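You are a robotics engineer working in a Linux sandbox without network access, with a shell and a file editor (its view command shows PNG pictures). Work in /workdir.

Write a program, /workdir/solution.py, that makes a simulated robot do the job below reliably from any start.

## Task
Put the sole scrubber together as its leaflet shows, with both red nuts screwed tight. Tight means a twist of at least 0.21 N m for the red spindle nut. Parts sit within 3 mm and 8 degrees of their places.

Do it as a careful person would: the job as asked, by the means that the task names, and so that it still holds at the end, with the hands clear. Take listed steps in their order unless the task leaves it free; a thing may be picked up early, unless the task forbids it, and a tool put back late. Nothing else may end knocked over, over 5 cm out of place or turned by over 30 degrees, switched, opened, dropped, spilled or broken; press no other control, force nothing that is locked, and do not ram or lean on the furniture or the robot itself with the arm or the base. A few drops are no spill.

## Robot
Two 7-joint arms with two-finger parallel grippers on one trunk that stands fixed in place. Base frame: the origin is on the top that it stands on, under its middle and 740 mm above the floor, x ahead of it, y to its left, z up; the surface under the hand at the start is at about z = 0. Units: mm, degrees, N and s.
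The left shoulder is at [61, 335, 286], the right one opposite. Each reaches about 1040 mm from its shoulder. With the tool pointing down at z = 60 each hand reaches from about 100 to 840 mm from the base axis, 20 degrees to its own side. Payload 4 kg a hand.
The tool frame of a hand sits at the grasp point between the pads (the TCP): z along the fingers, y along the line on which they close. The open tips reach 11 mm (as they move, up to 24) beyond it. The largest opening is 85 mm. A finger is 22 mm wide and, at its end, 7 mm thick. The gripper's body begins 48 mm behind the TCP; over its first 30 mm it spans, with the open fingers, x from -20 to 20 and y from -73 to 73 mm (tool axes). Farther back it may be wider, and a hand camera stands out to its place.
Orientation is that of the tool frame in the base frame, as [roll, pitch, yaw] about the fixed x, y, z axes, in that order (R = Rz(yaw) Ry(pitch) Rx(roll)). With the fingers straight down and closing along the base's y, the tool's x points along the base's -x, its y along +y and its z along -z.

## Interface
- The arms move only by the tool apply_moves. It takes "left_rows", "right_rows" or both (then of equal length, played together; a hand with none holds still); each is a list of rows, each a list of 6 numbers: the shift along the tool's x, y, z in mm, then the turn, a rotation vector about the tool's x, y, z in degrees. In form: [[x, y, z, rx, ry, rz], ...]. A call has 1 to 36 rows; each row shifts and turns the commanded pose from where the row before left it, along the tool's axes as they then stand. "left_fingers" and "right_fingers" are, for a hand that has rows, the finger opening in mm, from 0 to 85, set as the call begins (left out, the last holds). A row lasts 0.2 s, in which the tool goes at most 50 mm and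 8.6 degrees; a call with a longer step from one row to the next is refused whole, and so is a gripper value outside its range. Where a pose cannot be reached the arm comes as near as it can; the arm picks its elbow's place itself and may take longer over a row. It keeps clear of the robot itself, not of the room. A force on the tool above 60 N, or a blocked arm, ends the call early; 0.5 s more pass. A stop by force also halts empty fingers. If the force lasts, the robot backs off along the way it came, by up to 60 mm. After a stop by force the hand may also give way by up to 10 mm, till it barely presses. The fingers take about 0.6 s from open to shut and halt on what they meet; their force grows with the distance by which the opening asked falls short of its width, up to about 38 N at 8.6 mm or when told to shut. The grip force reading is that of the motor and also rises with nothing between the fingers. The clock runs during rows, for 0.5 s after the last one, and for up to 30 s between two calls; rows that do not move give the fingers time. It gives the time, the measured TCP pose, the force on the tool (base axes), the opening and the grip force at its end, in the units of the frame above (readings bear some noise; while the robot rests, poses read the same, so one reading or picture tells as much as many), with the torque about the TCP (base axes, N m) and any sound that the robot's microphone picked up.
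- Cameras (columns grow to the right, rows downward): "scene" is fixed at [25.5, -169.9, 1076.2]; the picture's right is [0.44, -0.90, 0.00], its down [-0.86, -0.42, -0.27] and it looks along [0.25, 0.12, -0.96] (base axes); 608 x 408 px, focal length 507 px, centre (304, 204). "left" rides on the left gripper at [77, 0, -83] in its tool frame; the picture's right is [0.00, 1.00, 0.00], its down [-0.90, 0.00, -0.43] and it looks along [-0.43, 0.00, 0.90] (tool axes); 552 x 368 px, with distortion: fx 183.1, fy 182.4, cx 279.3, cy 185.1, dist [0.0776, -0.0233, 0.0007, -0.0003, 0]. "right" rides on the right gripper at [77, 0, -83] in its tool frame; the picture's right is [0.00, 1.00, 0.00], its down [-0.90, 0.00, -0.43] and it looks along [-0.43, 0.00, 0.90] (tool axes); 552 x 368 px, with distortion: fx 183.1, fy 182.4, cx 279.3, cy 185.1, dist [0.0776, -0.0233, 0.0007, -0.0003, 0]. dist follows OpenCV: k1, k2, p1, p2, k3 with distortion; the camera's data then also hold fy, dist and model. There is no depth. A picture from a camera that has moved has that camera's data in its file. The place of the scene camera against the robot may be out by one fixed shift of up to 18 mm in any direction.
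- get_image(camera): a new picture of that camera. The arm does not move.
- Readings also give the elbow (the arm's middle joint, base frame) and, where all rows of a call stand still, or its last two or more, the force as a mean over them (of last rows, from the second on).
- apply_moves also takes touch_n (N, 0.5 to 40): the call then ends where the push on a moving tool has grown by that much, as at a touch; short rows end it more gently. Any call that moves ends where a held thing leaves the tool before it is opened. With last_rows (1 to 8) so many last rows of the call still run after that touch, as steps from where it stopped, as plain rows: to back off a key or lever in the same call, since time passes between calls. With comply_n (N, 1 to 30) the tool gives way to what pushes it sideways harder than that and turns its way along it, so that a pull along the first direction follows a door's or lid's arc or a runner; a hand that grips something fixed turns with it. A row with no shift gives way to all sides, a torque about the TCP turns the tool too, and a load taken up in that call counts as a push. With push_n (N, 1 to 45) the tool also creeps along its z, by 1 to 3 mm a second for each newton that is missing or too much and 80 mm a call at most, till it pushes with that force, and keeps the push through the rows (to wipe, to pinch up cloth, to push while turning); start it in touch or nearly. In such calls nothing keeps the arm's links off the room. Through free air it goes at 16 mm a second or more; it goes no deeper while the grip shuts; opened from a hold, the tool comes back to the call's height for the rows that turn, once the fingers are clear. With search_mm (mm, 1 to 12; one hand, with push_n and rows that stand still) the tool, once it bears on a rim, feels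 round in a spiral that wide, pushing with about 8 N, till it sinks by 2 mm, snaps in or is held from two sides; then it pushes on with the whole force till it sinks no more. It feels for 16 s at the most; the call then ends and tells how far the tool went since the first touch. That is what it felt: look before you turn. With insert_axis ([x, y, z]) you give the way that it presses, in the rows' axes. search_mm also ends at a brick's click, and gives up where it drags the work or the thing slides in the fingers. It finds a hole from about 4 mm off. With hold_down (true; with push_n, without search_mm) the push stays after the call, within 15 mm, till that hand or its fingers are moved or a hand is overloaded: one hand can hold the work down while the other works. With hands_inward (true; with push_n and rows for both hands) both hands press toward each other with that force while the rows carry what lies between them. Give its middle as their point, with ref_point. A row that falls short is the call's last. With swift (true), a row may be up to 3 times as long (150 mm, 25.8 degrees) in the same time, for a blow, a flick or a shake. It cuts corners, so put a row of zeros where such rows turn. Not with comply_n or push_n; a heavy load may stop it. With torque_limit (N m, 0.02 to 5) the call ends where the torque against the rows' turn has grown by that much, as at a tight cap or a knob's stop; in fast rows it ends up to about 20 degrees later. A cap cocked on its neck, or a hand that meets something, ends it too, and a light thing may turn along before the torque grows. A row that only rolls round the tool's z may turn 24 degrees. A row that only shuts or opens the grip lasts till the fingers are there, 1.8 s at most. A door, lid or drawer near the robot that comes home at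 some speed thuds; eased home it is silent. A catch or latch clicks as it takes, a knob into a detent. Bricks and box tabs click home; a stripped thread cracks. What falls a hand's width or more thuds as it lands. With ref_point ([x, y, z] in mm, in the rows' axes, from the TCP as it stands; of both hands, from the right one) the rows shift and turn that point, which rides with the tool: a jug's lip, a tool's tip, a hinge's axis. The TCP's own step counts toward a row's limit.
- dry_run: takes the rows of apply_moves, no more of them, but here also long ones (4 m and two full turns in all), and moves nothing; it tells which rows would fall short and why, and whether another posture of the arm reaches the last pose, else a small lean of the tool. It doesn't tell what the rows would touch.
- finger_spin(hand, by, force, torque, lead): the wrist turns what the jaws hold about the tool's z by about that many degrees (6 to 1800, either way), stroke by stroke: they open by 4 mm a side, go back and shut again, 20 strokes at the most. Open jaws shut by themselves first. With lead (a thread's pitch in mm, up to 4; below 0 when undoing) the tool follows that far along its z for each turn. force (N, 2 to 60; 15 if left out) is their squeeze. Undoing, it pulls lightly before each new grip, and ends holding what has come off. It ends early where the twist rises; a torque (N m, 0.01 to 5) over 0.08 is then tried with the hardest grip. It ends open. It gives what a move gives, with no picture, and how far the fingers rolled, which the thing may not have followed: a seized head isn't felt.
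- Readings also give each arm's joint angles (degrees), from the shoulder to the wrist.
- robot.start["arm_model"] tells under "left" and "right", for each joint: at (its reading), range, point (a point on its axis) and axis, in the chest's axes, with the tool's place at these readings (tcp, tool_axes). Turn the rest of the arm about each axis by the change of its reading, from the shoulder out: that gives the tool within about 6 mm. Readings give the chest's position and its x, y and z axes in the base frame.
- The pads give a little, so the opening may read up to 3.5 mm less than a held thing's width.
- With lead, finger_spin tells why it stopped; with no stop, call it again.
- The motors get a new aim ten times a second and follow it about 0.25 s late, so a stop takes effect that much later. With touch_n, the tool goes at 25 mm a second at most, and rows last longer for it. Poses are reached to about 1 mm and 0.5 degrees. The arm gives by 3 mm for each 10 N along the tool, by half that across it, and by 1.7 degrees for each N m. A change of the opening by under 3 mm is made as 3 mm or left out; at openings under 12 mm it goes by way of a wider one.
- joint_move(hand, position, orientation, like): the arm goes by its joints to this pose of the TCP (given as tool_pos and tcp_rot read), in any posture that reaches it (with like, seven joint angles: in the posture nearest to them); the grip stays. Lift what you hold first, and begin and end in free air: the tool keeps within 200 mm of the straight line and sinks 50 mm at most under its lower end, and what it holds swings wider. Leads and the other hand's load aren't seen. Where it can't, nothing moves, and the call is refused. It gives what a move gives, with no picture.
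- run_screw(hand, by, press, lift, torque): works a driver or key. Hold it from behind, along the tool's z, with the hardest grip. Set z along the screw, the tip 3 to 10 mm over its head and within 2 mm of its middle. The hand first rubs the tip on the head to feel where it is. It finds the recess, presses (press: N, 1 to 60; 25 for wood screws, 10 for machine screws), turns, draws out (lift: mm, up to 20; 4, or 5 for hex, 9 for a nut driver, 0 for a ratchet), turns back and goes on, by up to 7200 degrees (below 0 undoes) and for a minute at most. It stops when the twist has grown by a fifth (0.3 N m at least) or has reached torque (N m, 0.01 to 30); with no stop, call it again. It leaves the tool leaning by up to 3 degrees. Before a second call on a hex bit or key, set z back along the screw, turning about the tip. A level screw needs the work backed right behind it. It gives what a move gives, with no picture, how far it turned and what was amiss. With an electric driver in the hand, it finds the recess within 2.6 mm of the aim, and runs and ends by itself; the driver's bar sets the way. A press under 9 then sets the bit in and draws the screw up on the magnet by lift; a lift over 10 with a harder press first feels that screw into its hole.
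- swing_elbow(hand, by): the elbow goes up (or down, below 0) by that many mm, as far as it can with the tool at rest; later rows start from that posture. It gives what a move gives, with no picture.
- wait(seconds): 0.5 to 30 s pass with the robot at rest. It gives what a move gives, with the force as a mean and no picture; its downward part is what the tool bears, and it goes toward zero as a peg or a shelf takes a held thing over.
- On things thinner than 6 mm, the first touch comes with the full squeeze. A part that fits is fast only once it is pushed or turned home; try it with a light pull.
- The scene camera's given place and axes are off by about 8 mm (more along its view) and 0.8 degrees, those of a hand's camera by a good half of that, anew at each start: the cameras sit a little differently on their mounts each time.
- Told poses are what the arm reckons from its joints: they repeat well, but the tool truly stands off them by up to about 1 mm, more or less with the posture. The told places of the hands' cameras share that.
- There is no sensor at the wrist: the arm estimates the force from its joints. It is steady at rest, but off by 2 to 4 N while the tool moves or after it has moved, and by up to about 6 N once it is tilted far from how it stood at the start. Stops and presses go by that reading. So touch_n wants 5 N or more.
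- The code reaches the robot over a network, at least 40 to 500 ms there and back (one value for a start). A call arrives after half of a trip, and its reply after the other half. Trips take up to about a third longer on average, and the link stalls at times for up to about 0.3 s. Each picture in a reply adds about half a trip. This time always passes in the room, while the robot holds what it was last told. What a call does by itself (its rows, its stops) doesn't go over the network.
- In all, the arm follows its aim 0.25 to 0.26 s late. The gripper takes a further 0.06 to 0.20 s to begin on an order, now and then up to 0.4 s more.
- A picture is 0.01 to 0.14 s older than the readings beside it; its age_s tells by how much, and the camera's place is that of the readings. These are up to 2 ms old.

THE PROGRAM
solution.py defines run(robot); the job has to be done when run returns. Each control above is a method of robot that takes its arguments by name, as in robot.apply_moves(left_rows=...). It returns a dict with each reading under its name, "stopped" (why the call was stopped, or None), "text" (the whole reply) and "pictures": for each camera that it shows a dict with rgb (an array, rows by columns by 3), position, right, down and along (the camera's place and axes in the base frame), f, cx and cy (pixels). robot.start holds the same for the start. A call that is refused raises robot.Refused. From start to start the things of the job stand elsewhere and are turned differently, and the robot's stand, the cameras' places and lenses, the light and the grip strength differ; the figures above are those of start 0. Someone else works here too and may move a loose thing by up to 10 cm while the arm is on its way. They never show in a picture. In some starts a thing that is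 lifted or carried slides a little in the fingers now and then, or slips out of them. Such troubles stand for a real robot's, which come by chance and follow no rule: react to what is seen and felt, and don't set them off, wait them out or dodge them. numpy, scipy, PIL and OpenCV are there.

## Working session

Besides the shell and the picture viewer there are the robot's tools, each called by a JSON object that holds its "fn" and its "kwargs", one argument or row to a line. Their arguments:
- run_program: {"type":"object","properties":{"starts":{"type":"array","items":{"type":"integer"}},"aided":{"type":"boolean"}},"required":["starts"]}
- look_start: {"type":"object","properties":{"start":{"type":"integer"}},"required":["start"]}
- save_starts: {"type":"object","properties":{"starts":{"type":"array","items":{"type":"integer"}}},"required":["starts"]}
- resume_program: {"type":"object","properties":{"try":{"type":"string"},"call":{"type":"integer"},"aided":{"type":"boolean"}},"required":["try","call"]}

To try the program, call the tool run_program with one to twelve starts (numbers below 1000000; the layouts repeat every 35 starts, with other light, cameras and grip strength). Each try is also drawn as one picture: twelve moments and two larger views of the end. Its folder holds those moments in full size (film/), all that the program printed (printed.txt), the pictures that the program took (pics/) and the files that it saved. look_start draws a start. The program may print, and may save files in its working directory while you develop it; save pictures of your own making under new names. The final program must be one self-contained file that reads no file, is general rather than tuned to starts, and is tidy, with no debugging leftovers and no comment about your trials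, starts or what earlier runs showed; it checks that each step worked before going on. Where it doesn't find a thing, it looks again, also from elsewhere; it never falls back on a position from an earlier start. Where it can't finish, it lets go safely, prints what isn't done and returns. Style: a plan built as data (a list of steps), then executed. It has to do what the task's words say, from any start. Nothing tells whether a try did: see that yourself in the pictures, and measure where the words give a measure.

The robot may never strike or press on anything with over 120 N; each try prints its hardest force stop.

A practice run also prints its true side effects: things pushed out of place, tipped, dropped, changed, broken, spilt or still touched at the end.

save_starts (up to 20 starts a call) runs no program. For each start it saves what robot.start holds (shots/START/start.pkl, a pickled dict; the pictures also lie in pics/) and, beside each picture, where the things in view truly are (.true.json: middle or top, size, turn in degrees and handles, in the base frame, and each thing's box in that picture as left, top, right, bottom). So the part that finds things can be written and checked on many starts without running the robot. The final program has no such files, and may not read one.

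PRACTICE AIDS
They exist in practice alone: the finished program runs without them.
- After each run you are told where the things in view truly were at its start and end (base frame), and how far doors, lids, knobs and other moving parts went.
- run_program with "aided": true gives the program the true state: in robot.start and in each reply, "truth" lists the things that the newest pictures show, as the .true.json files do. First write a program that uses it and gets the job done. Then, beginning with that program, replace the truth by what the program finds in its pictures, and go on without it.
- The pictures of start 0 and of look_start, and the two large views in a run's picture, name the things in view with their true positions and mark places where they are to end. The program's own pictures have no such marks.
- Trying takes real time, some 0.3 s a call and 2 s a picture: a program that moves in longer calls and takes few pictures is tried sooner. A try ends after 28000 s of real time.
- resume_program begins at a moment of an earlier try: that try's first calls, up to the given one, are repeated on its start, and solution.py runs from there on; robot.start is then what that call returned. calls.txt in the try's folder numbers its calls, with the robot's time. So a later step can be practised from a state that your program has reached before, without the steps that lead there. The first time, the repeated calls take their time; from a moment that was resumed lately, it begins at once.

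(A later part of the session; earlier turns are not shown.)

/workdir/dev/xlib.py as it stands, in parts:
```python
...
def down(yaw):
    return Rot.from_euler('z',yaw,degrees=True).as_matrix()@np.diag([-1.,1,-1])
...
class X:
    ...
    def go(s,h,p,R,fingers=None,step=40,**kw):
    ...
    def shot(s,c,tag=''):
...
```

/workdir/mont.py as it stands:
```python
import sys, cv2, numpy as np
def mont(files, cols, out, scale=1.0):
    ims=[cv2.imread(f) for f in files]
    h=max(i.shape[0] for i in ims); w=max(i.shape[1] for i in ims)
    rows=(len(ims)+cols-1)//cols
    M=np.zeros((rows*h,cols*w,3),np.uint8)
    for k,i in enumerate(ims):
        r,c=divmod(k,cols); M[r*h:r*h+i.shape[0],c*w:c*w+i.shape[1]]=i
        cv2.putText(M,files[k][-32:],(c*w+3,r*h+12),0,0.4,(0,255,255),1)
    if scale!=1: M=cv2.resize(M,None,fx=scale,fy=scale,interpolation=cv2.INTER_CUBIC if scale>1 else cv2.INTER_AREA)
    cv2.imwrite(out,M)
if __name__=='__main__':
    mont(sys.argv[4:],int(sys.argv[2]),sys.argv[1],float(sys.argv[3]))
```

View /workdir/viz/m1.png

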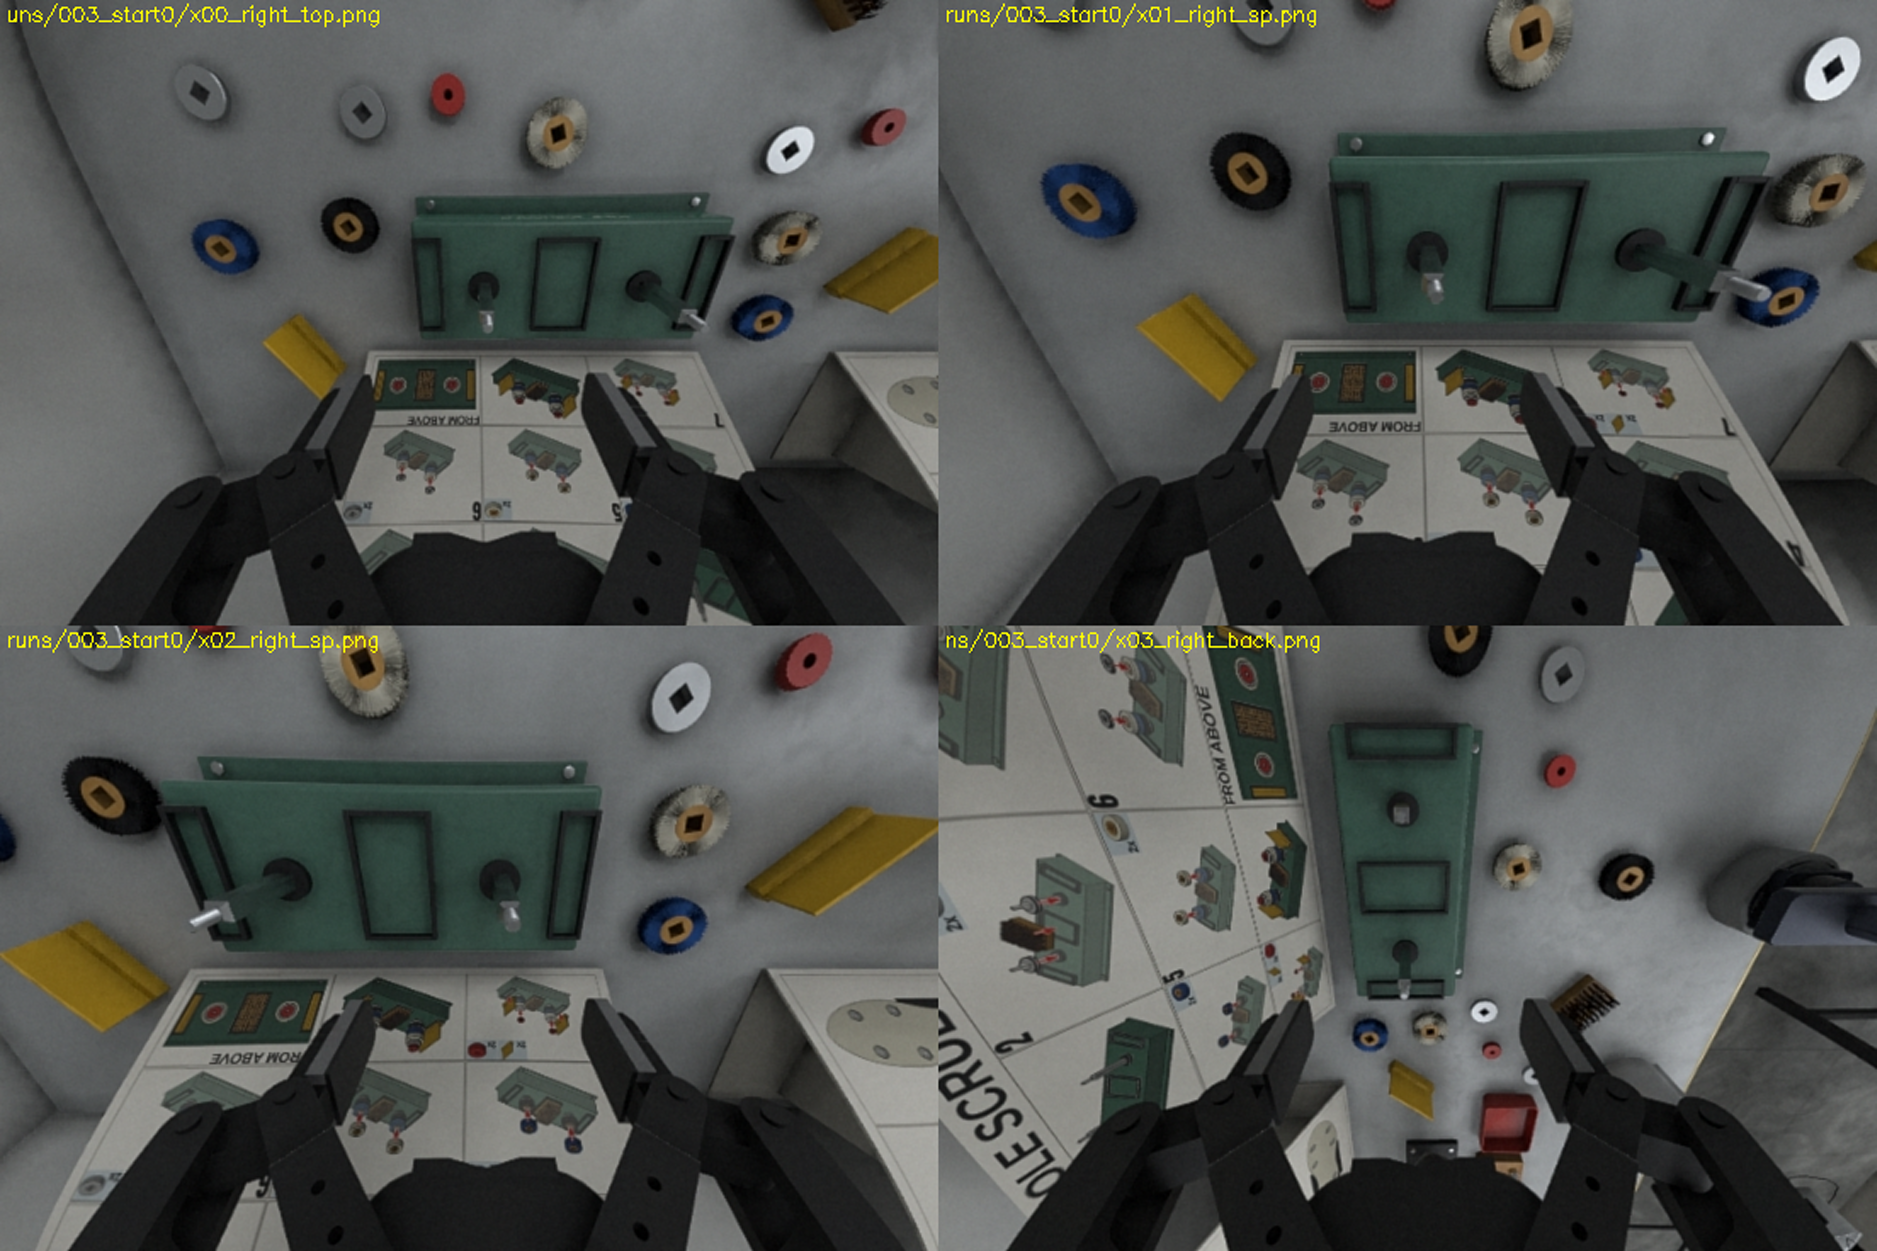

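```bash
cd /workdir; cat > dev/e2.py <<'E'
def look(dirv,xhint):
    z=np.array(dirv,float); z/=np.linalg.norm(z); x=np.array(xhint,float); x-=z*(x@z); x/=np.linalg.norm(x)
    return np.c_[x,np.cross(z,x),z]
def run(robot):
    x=X(robot)
    x.go('left',[300,300,380],down(40))
    x.go('right',[420,-35,300],down(-90))
    x.go('right',[420,-35,300],down(-179))
    x.shot('right','back')
    n=np.array([-0.81,0,0.59]); n/=np.linalg.norm(n); u=np.array([n[2],0,-n[0]])
    R=np.c_[u,np.cross(-n,u),-n]
    c=np.array([630,-35,133.])
    x.go('right',c+n*150+u*20,R); x.shot('right','leaf')
    for du in (40,-40):
        for dy in (130,0,-130):
            x.go('right',c+n*45+u*du+[0,dy,0],R); x.shot('right','leaf')
    x.go('right',c+n*150+u*20,R)
    x.go('right',[420,-35,300],down(-179))
    x.go('right',[420,-35,300],down(-90))
    for y in (40,-110):
        x.go('right',[460,y,190],down(-90)); x.shot('right','sp')
    x.go('right',[420,-110,190],down(-60)); x.shot('right','sp')
    x.go('right',[420,-110,190],down(-120)); x.shot('right','sp')
    x.go('right',[500,-307,190],down(-61)); x.shot('right','guard')
    x.go('right',[525,-307,90],down(-61)); x.shot('right','guard')
    x.go('right',[525,-307,110],down(-151)); x.shot('right','guard')
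    x.go('right',[263,-132,110],down(-90))
    x.go('right',[263,-132,30],down(-90)); x.shot('right','nut')
    x.go('right',[277,-210,40],down(-90)); x.shot('right','flange')
    x.go('right',[293,-33,50],down(-90)); x.shot('right','white')
    x.go('right',[293,-33,150],down(-90))
    x.go('right',[400,-235,250],down(-90))
    x.go('left',[250,200,200],down(51))
    x.go('left',[175,174,70],down(51)); x.shot('left','brush')
    x.go('left',[175,174,70],down(141)); x.shot('left','brush')
E
cat dev/xlib.py dev/e2.py > solution.py
```

```text
(no output)
```

{"fn": "run_program", "kwargs": {
  "starts": [0]
}}

```text
start 0: the program ran to its end; ended at 67 s after 49 calls; force stops 0; side effects: none; picture: runs/004_start0/film.png
truly, at the start (base frame, mm): black brush ring middle [160.0, -18.0, 9.0], turned 155.0 degrees; blue brush ring middle [486.0, 230.0, 9.0], turned -63.0 degrees; white brush ring middle [392.0, 217.0, 9.0], turned -172.0 degrees; flange middle [310.0, 187.0, 5.0], turned 133.0 degrees; flange middle [213.0, 321.0, 5.0], turned 146.0 degrees; splash guard middle [421.0, 327.0, 31.0], turned 48.0 degrees; black brush ring middle [375.0, -239.0, 9.0], turned 120.0 degrees; blue brush ring middle [399.0, -371.0, 9.0], turned -150.0 degrees; white brush ring middle [293.0, -33.0, 9.0], turned 20.0 degrees; flange middle [265.0, -346.0, 5.0], turned 140.0 degrees; flange middle [277.0, -210.0, 5.0], turned -52.0 degrees; splash guard middle [525.0, -307.0, 31.0], turned 119.0 degrees; flat sole brush middle [175.0, 174.0, 16.0], turned 141.0 degrees; red spindle nut middle [292.0, 264.0, 7.0], turned 159.0 degrees; red spindle nut middle [263.0, -132.0, 7.0], turned 14.0 degrees; scrubber leaflet middle [630.0, -35.0,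 133.0], turned -90.0 degrees
truly, at the end (base frame, mm): black brush ring middle [160.0, -18.0, 9.0], turned 155.0 degrees; blue brush ring middle [486.0, 230.0, 9.0], turned -63.0 degrees; white brush ring middle [392.0, 217.0, 9.0], turned -172.0 degrees; flange middle [310.0, 187.0, 5.0], turned 133.0 degrees; flange middle [213.0, 321.0, 5.0], turned 146.0 degrees; splash guard middle [421.0, 327.0, 31.0], turned 48.0 degrees; black brush ring middle [375.0, -239.0, 9.0], turned 120.0 degrees; blue brush ring middle [399.0, -371.0, 9.0], turned -150.0 degrees; white brush ring middle [293.0, -33.0, 9.0], turned 20.0 degrees; flange middle [265.0, -346.0, 5.0], turned 140.0 degrees; flange middle [277.0, -210.0, 5.0], turned -52.0 degrees; splash guard middle [525.0, -307.0, 31.0], turned 119.0 degrees; flat sole brush middle [175.0, 174.0, 16.0], turned 141.0 degrees; red spindle nut middle [292.0, 264.0, 7.0], turned 159.0 degrees; red spindle nut middle [263.0, -132.0, 7.0], turned 14.0 degrees; scrap tray middle [251.0, 430.0, 15.0], turned -90.0 degrees
 hand): the arm was blocked (upper arm on something outside); the commanded pose is now the measured one F [-0.7, -0.5, -3.4] w 85.3 q [-21.9, 37.9, -65.9, 101.1, 38.0, 66.4, 30.4] clk 44.0 [] 0.6s
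shot guard 0.4s
go right [ 525 -307   90] err [-64.7 104.   91. ] [-0.61 -0.89 28.89] stop stopped in row 2 (right hand): the arm was blocked (upper arm on something outside); the commanded pose is now the measured one F [0.2, 0.4, -0.2] w 85.3 q [-22.9, 39.1, -65.8, 101.7, 40.3, 65.8, 34.2] clk 45.2 [] 0.3s
shot guard 0.3s
go right [ 525 -307  110] err [-52.4  88.5  53.9] [ -0.54  -0.21 -48.1 ] stop stopped in row 4 (right hand): the arm was blocked (upper arm on something outside); the commanded pose is now the measured one F [-0.2, 0.8, -0.7] w 85.3 q [-22.5, 39.4, -60.5, 101.4, 39.0, 62.8, 25.6] clk 46.8 [] 0.4s
shot guard 0.4s
go right [ 263 -132  110] err [0.7 0.2 0. ] [0.1 0.1 0.3] stop None F [-1.3, 1.6, -1.0] w 85.3 q [-2.1, 31.0, -62.1, 130.6, 42.5, 42.1, -0.7] clk 49.7 [] 0.6s
go right [ 263 -132   30] err [-0.5 -0.6 -0.2] [ 0.4 -0.  -0.1] stop None F [-0.9, 1.8, -1.9] w 85.3 q [13.4, 39.3, -41.9, 135.4, 63.0, 28.0, -18.2] clk 50.9 [] 0.3s
shot nut 0.4s
go right [ 277 -210   40] err [ 0.1 -0.1  0.2] [-0.4  0.2  0. ] stop None F [-0.3, 0.5, -2.4] w 85.3 q [-2.1, 35.0, -41.8, 141.9, 67.3, 24.6, -9.2] clk 52.2 [] 0.3s
shot flange 0.5s
go right [293 -33  50] err [-0.4 -0.7 -0.4] [ 0.  -0.4  0.2] stop None F [0.6, -0.2, -2.0] w 85.3 q [19.3, 44.5, -48.3, 117.6, 51.3, 42.3, -11.0] clk 54.9 [] 0.6s
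shot white 0.4s
go right [293 -33 150] err [ 0.   0.4 -0.1] [ 0.2  0.1 -0.3] stop None F [-0.2, -0.5, -0.9] w 85.3 q [10.2, 35.4, -61.1, 111.5, 37.5, 55.9, 0.9] clk 57.1 [] 0.5s
go right [ 400 -235  250] err [-23.3  42.6 -19.4] [-0.7  0.1 -0.7] stop stopped in row 7 (right hand): the arm was blocked (upper arm on something outside); the commanded pose is now the measured one F [-0.2, 0.5, -1.5] w 85.3 q [-31.5, 28.3, -77.5, 109.3, 30.7, 66.7, 33.5] clk 59.1 [] 0.5s
go left [250 200 200] err [-0.9 -0.9  0.7] [ 0.1  0.3 -0.1] stop None F [1.1, 1.9, 1.1] w 85.3 q [3.6, -1.6, -29.2, 130.0, -1.3, 51.4, 96.9] clk 61.0 [] 0.6s
go left [175 174  70] err [19.   6.2 30.5] [-0.2 -0.3 -0.1] stop None F [0.4, 1.7, 1.4] w 85.3 q [0.5, 20.6, -58.8, 144.8, 37.7, 29.9, 37.4] clk 64.2 [] 0.8s
shot brush 0.5s
go left [175 174  70] err [15.  3. 24.] [ 0.09 -0.32 67.5 ] stop None F [0.3, 2.0, 1.5] w 85.3 q [-6.3, 44.4, -86.5, 145.1, 61.5, 52.6, -20.9] clk 66.6 [] 0.7s
shot brush 0.4s
```

```bash
cd /workdir; cut -c1-330 runs/004_start0/printed.txt | grep -v ^shot; python3 - <<'E'
from mont import mont
import glob
f=sorted(glob.glob('runs/004_start0/x*.png'))
mont(f[2:5],2,'viz/m1.png',1.7); mont(f[5:8]+f[1:2],2,'viz/m2.png',1.7)
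E
```

```text
go left [300 300 380] err [-0.9  0.   0.3] [ 0.4 -0.  -0.1] stop None F [0.4, 0.8, 1.2] w 85.3 q [-5.6, -10.1, -9.5, 101.8, -1.9, 87.9, 136.3] clk 1.8 [] 0.5s
go right [420 -35 300] err [ 0.4 -0.2  0.7] [ 0.1  0.1 -0. ] stop None F [-0.1, -0.7, -0.8] w 85.3 q [13.5, 27.4, -41.3, 78.9, 17.8, 80.3, 35.4] clk 5.0 [] 0.8s
go right [420 -35 300] err [ 0.1 -0.7 -0.3] [ 0.1 -0.1  0.4] stop None F [-0.5, 0.7, -1.2] w 85.3 q [26.0, 23.5, -19.9, 79.7, 7.7, 78.2, -45.3] clk 8.1 [] 0.9s
go right [520.5 -35.  237.5] err [ 0.07  1.1  -0.38] [ 0.1   0.27 -0.29] stop None F [0.9, 2.6, -0.1] w 85.3 q [57.8, 24.2, 4.3, 118.7, 91.5, 39.5, -131.8] clk 10.9 [] 0.7s
go right [617.2  95.  191.8] err [ 0.02  0.2  -0.23] [-0.16 -0.03  0.12] stop None F [0.6, 1.6, -0.6] w 85.3 q [55.9, 44.2, 3.1, 88.4, 78.3, 40.0, -115.5] clk 12.8 [] 0.4s
go right [617.2 -35.  191.8] err [ 0.02 -0.1  -0.13] [ 0.2  -0.13  0.  ] stop None F [-0.8, 3.1, 0.2] w 85.3 q [49.8, 35.1, 8.9, 109.4, 103.0, 30.0, -137.4] clk 14.5 [] 0.4s
go right [ 617.2 -165.   191.8] err [-0.28  0.3  -0.23] [ 0.18 -0.13 -0.06] stop None F [0.6, 2.6, -0.4] w 85.3 q [31.1, 29.0, 4.2, 123.7, 135.9, 30.0, -158.6] clk 16.2 [] 0.4s
go right [570.1  95.  127.2] err [ 1.42 -0.7  -0.46] [-0.   -0.13 -0.  ] stop None F [0.9, 2.0, -0.4] w 85.3 q [59.3, 48.4, 1.8, 95.9, 89.4, 42.1, -133.6] clk 19.2 [] 0.7s
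go right [570.1 -35.  127.2] err [ 0.12 -0.6   0.84] [-0.34  0.07 -0.12] stop None F [1.1, 2.3, -2.0] w 85.3 q [52.2, 41.3, 5.0, 117.1, 114.7, 39.3, -157.0] clk 21.4 [] 0.5s
go right [ 570.1 -165.   127.2] err [-0.08  0.9  -0.06] [ 0.1   0.07 -0.  ] stop None F [-0.3, 2.3, -0.7] w 85.3 q [23.8, 38.5, -11.5, 132.6, 139.0, 50.7, -165.7] clk 23.8 [] 0.5s
go right [520.5 -35.  237.5] err [-0.53  0.4  -0.28] [ 0.2   0.17 -0.  ] stop None F [-0.8, 3.2, -1.8] w 85.3 q [42.5, 25.3, -15.7, 118.4, 93.9, 47.8, -131.6] clk 25.9 [] 0.5s
go right [420 -35 300] err [ 0.5  0.2 -0.3] [ 0.1 -0.  -0. ] stop None F [-1.4, -0.5, -1.4] w 85.3 q [11.1, 28.7, -45.9, 79.0, 20.4, 80.7, -55.7] clk 28.4 [] 0.6s
go right [420 -35 300] err [ 0.3 -0.2 -0.4] [ 0.1 -0.2 -0.2] stop None F [0.0, 0.2, -0.6] w 85.3 q [2.6, 37.3, -68.3, 78.4, 34.3, 86.8, 21.9] clk 31.5 [] 0.9s
go right [460  40 190] err [ 0.1 -0.9  1.4] [ 0.1 -0.2  0. ] stop None F [-0.8, -0.4, -1.0] w 85.3 q [14.7, 50.6, -60.0, 73.8, 42.9, 79.0, 17.3] clk 33.7 [] 0.5s
go right [ 460 -110  190] err [ 0.   1.5 -1.8] [-0.2  0.2  0.3] stop None F [0.0, 0.6, -1.3] w 85.3 q [-9.0, 43.4, -66.0, 93.6, 41.7, 70.8, 24.1] clk 36.2 [] 0.6s
go right [ 420 -110  190] err [-0.3 -0.8 -0.5] [ 0.2  0.2 -0.1] stop None F [0.2, -0.3, -1.7] w 85.3 q [-12.3, 44.8, -75.2, 99.8, 45.3, 72.7, 46.0] clk 38.1 [] 0.5s
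go right [ 420 -110  190] err [-0.3 -0.5  1.1] [-0.2  0.1  0.1] stop None F [0.2, 0.4, -4.1] w 85.3 q [-7.2, 35.4, -60.0, 100.2, 33.9, 64.5, -3.7] clk 41.3 [] 0.7s
go right [ 500 -307  190] err [-46.9 115.7   0.5] [-0.26 -0.18 32.9 ] stop stopped in row 5 (right hand): the arm was blocked (upper arm on something outside); the commanded pose is now the measured one F [-0.7, -0.5, -3.4] w 85.3 q [-21.9, 37.9, -65.9, 101.1, 38.0, 66.4, 30.4] clk 44.0 [] 0.6s
go right [ 525 -307   90] err [-64.7 104.   91. ] [-0.61 -0.89 28.89] stop stopped in row 2 (right hand): the arm was blocked (upper arm on something outside); the commanded pose is now the measured one F [0.2, 0.4, -0.2] w 85.3 q [-22.9, 39.1, -65.8, 101.7, 40.3, 65.8, 34.2] clk 45.2 [] 0.3s
go right [ 525 -307  110] err [-52.4  88.5  53.9] [ -0.54  -0.21 -48.1 ] stop stopped in row 4 (right hand): the arm was blocked (upper arm on something outside); the commanded pose is now the measured one F [-0.2, 0.8, -0.7] w 85.3 q [-22.5, 39.4, -60.5, 101.4, 39.0, 62.8, 25.6] clk 46.8 [] 0.4s
go right [ 263 -132  110] err [0.7 0.2 0. ] [0.1 0.1 0.3] stop None F [-1.3, 1.6, -1.0] w 85.3 q [-2.1, 31.0, -62.1, 130.6, 42.5, 42.1, -0.7] clk 49.7 [] 0.6s
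go right [ 263 -132   30] err [-0.5 -0.6 -0.2] [ 0.4 -0.  -0.1] stop None F [-0.9, 1.8, -1.9] w 85.3 q [13.4, 39.3, -41.9, 135.4, 63.0, 28.0, -18.2] clk 50.9 [] 0.3s
go right [ 277 -210   40] err [ 0.1 -0.1  0.2] [-0.4  0.2  0. ] stop None F [-0.3, 0.5, -2.4] w 85.3 q [-2.1, 35.0, -41.8, 141.9, 67.3, 24.6, -9.2] clk 52.2 [] 0.3s
go right [293 -33  50] err [-0.4 -0.7 -0.4] [ 0.  -0.4  0.2] stop None F [0.6, -0.2, -2.0] w 85.3 q [19.3, 44.5, -48.3, 117.6, 51.3, 42.3, -11.0] clk 54.9 [] 0.6s
go right [293 -33 150] err [ 0.   0.4 -0.1] [ 0.2  0.1 -0.3] stop None F [-0.2, -0.5, -0.9] w 85.3 q [10.2, 35.4, -61.1, 111.5, 37.5, 55.9, 0.9] clk 57.1 [] 0.5s
go right [ 400 -235  250] err [-23.3  42.6 -19.4] [-0.7  0.1 -0.7] stop stopped in row 7 (right hand): the arm was blocked (upper arm on something outside); the commanded pose is now the measured one F [-0.2, 0.5, -1.5] w 85.3 q [-31.5, 28.3, -77.5, 109.3, 30.7, 66.7, 33.5] clk 59.1 [] 0.5s
go left [250 200 200] err [-0.9 -0.9  0.7] [ 0.1  0.3 -0.1] stop None F [1.1, 1.9, 1.1] w 85.3 q [3.6, -1.6, -29.2, 130.0, -1.3, 51.4, 96.9] clk 61.0 [] 0.6s
go left [175 174  70] err [19.   6.2 30.5] [-0.2 -0.3 -0.1] stop None F [0.4, 1.7, 1.4] w 85.3 q [0.5, 20.6, -58.8, 144.8, 37.7, 29.9, 37.4] clk 64.2 [] 0.8s
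go left [175 174  70] err [15.  3. 24.] [ 0.09 -0.32 67.5 ] stop None F [0.3, 2.0, 1.5] w 85.3 q [-6.3, 44.4, -86.5, 145.1, 61.5, 52.6, -20.9] clk 66.6 [] 0.7s
```

View /workdir/viz/m1.png

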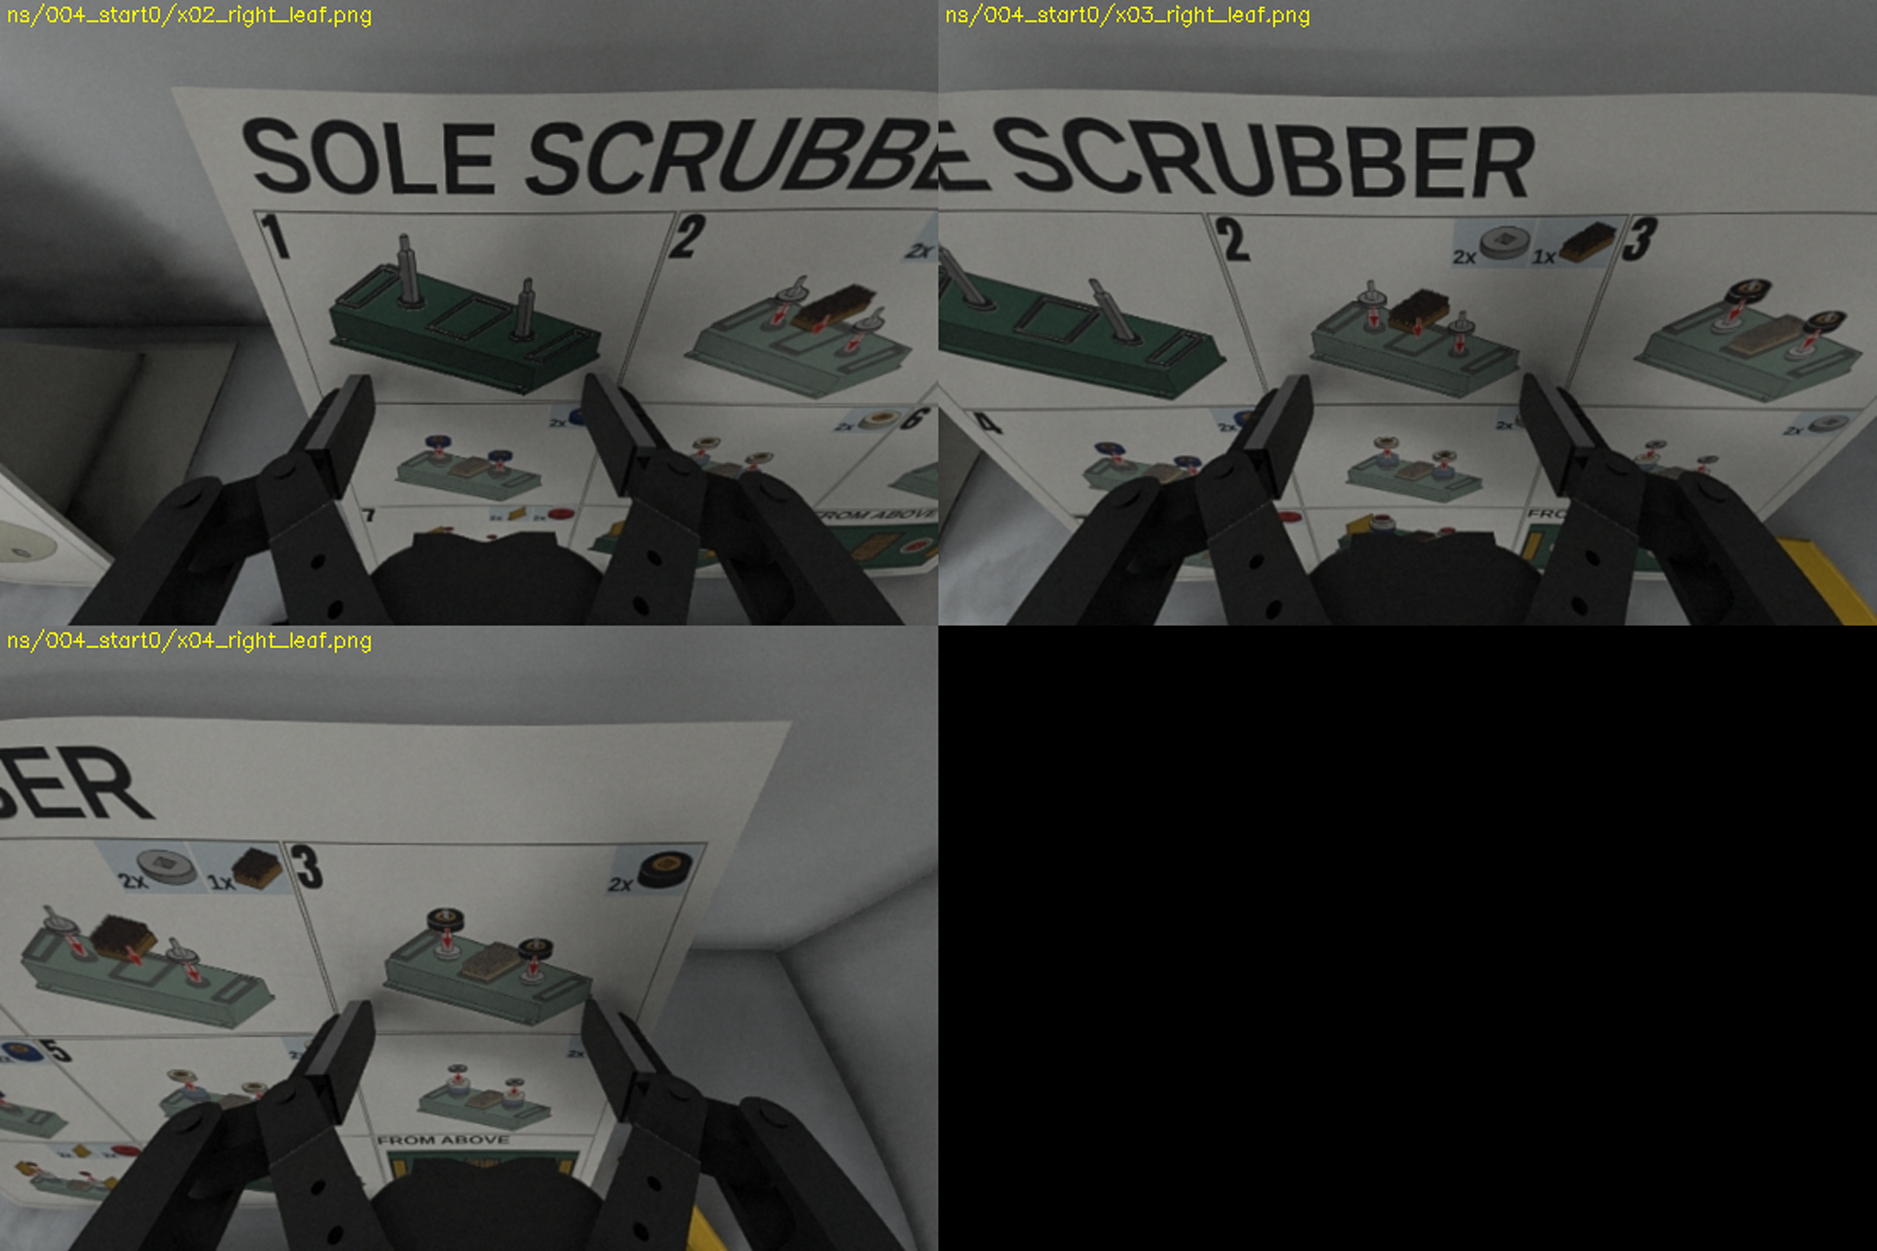

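View /workdir/viz/m2.png

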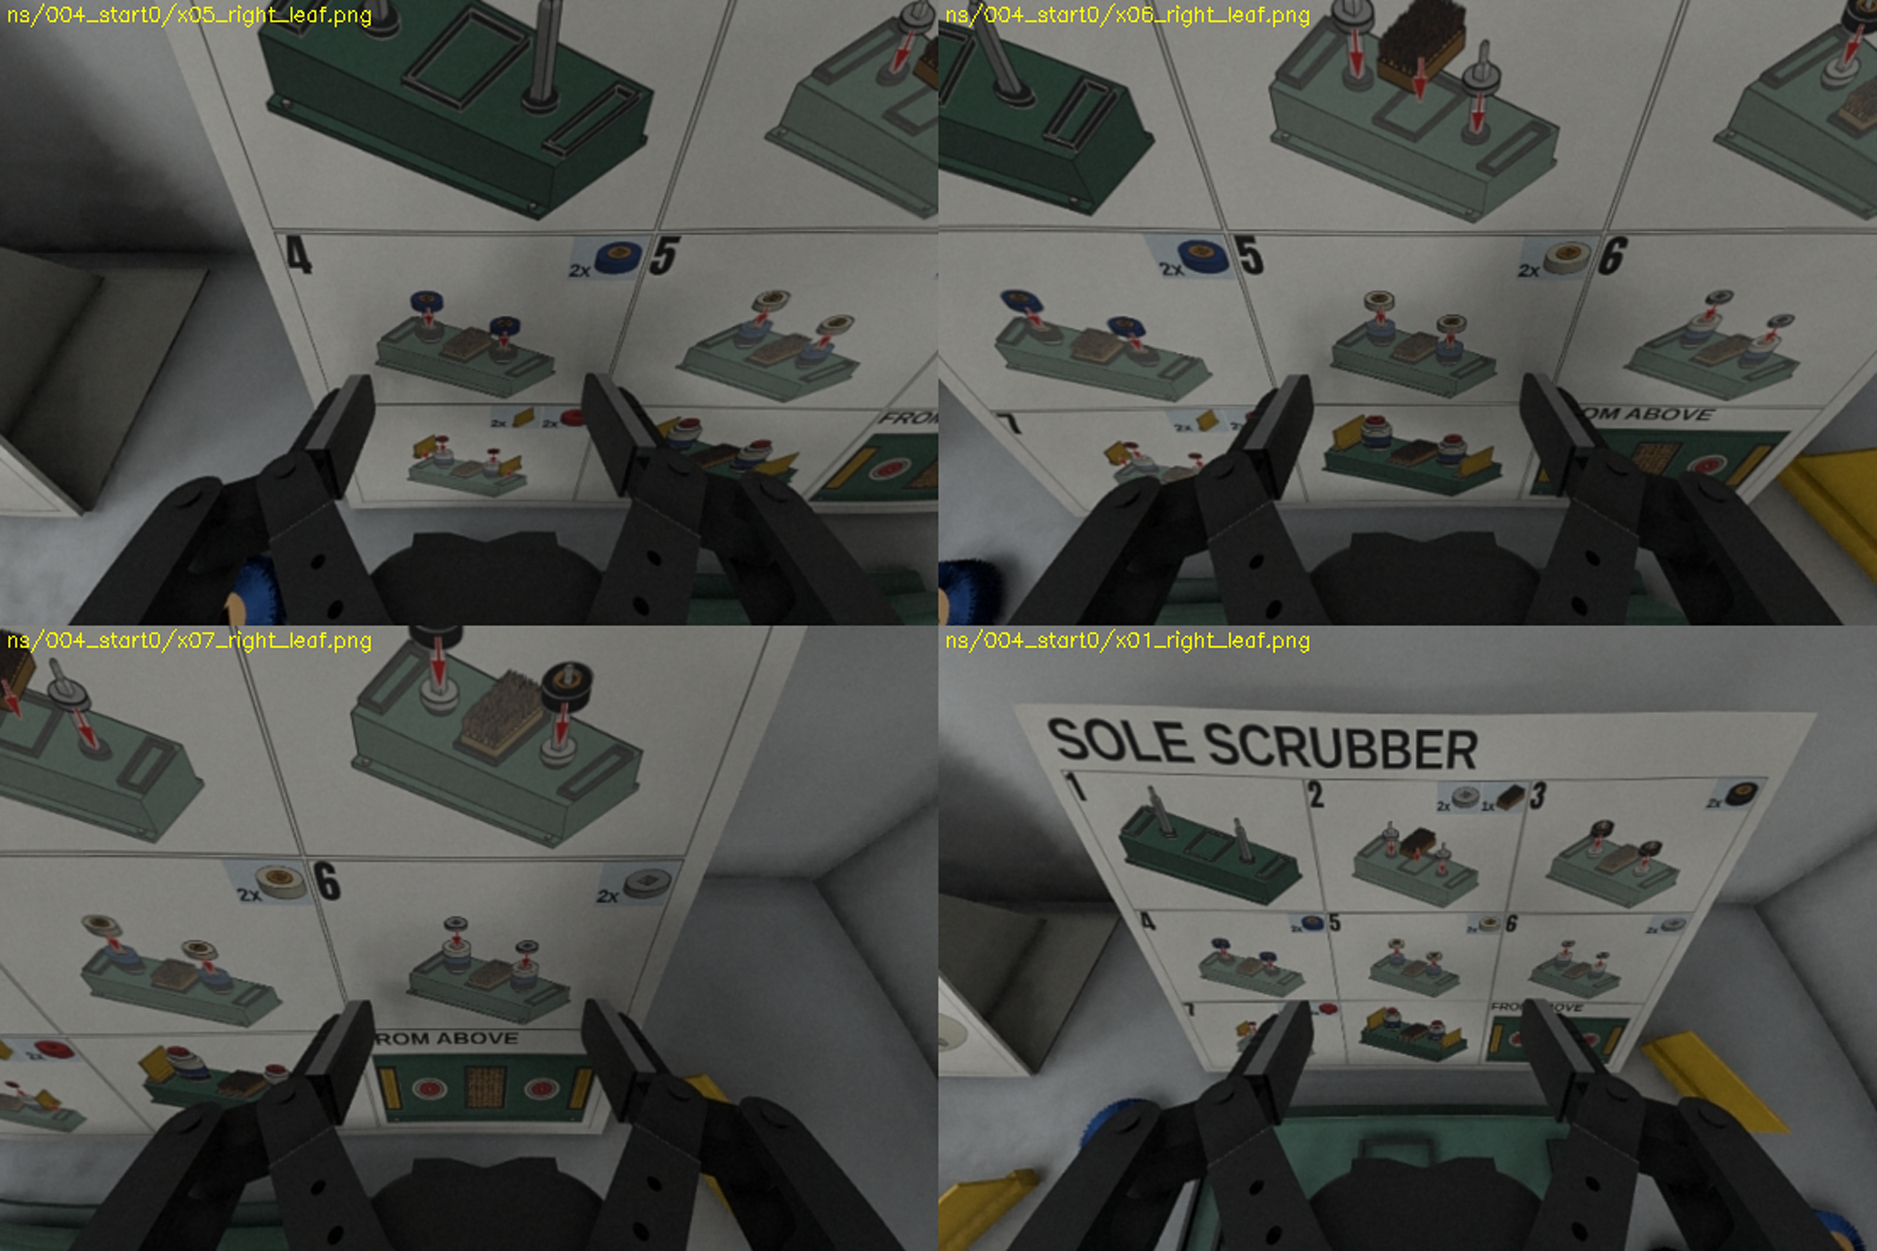

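```bash
cd /workdir; python3 - <<'E'
from mont import mont
import glob
f=sorted(glob.glob('runs/004_start0/x*.png'))
mont(f[8:12],2,'viz/m1.png',1.7); mont(f[14:20],2,'viz/m2.png',1.5)
E
```

```text
(no output)
```

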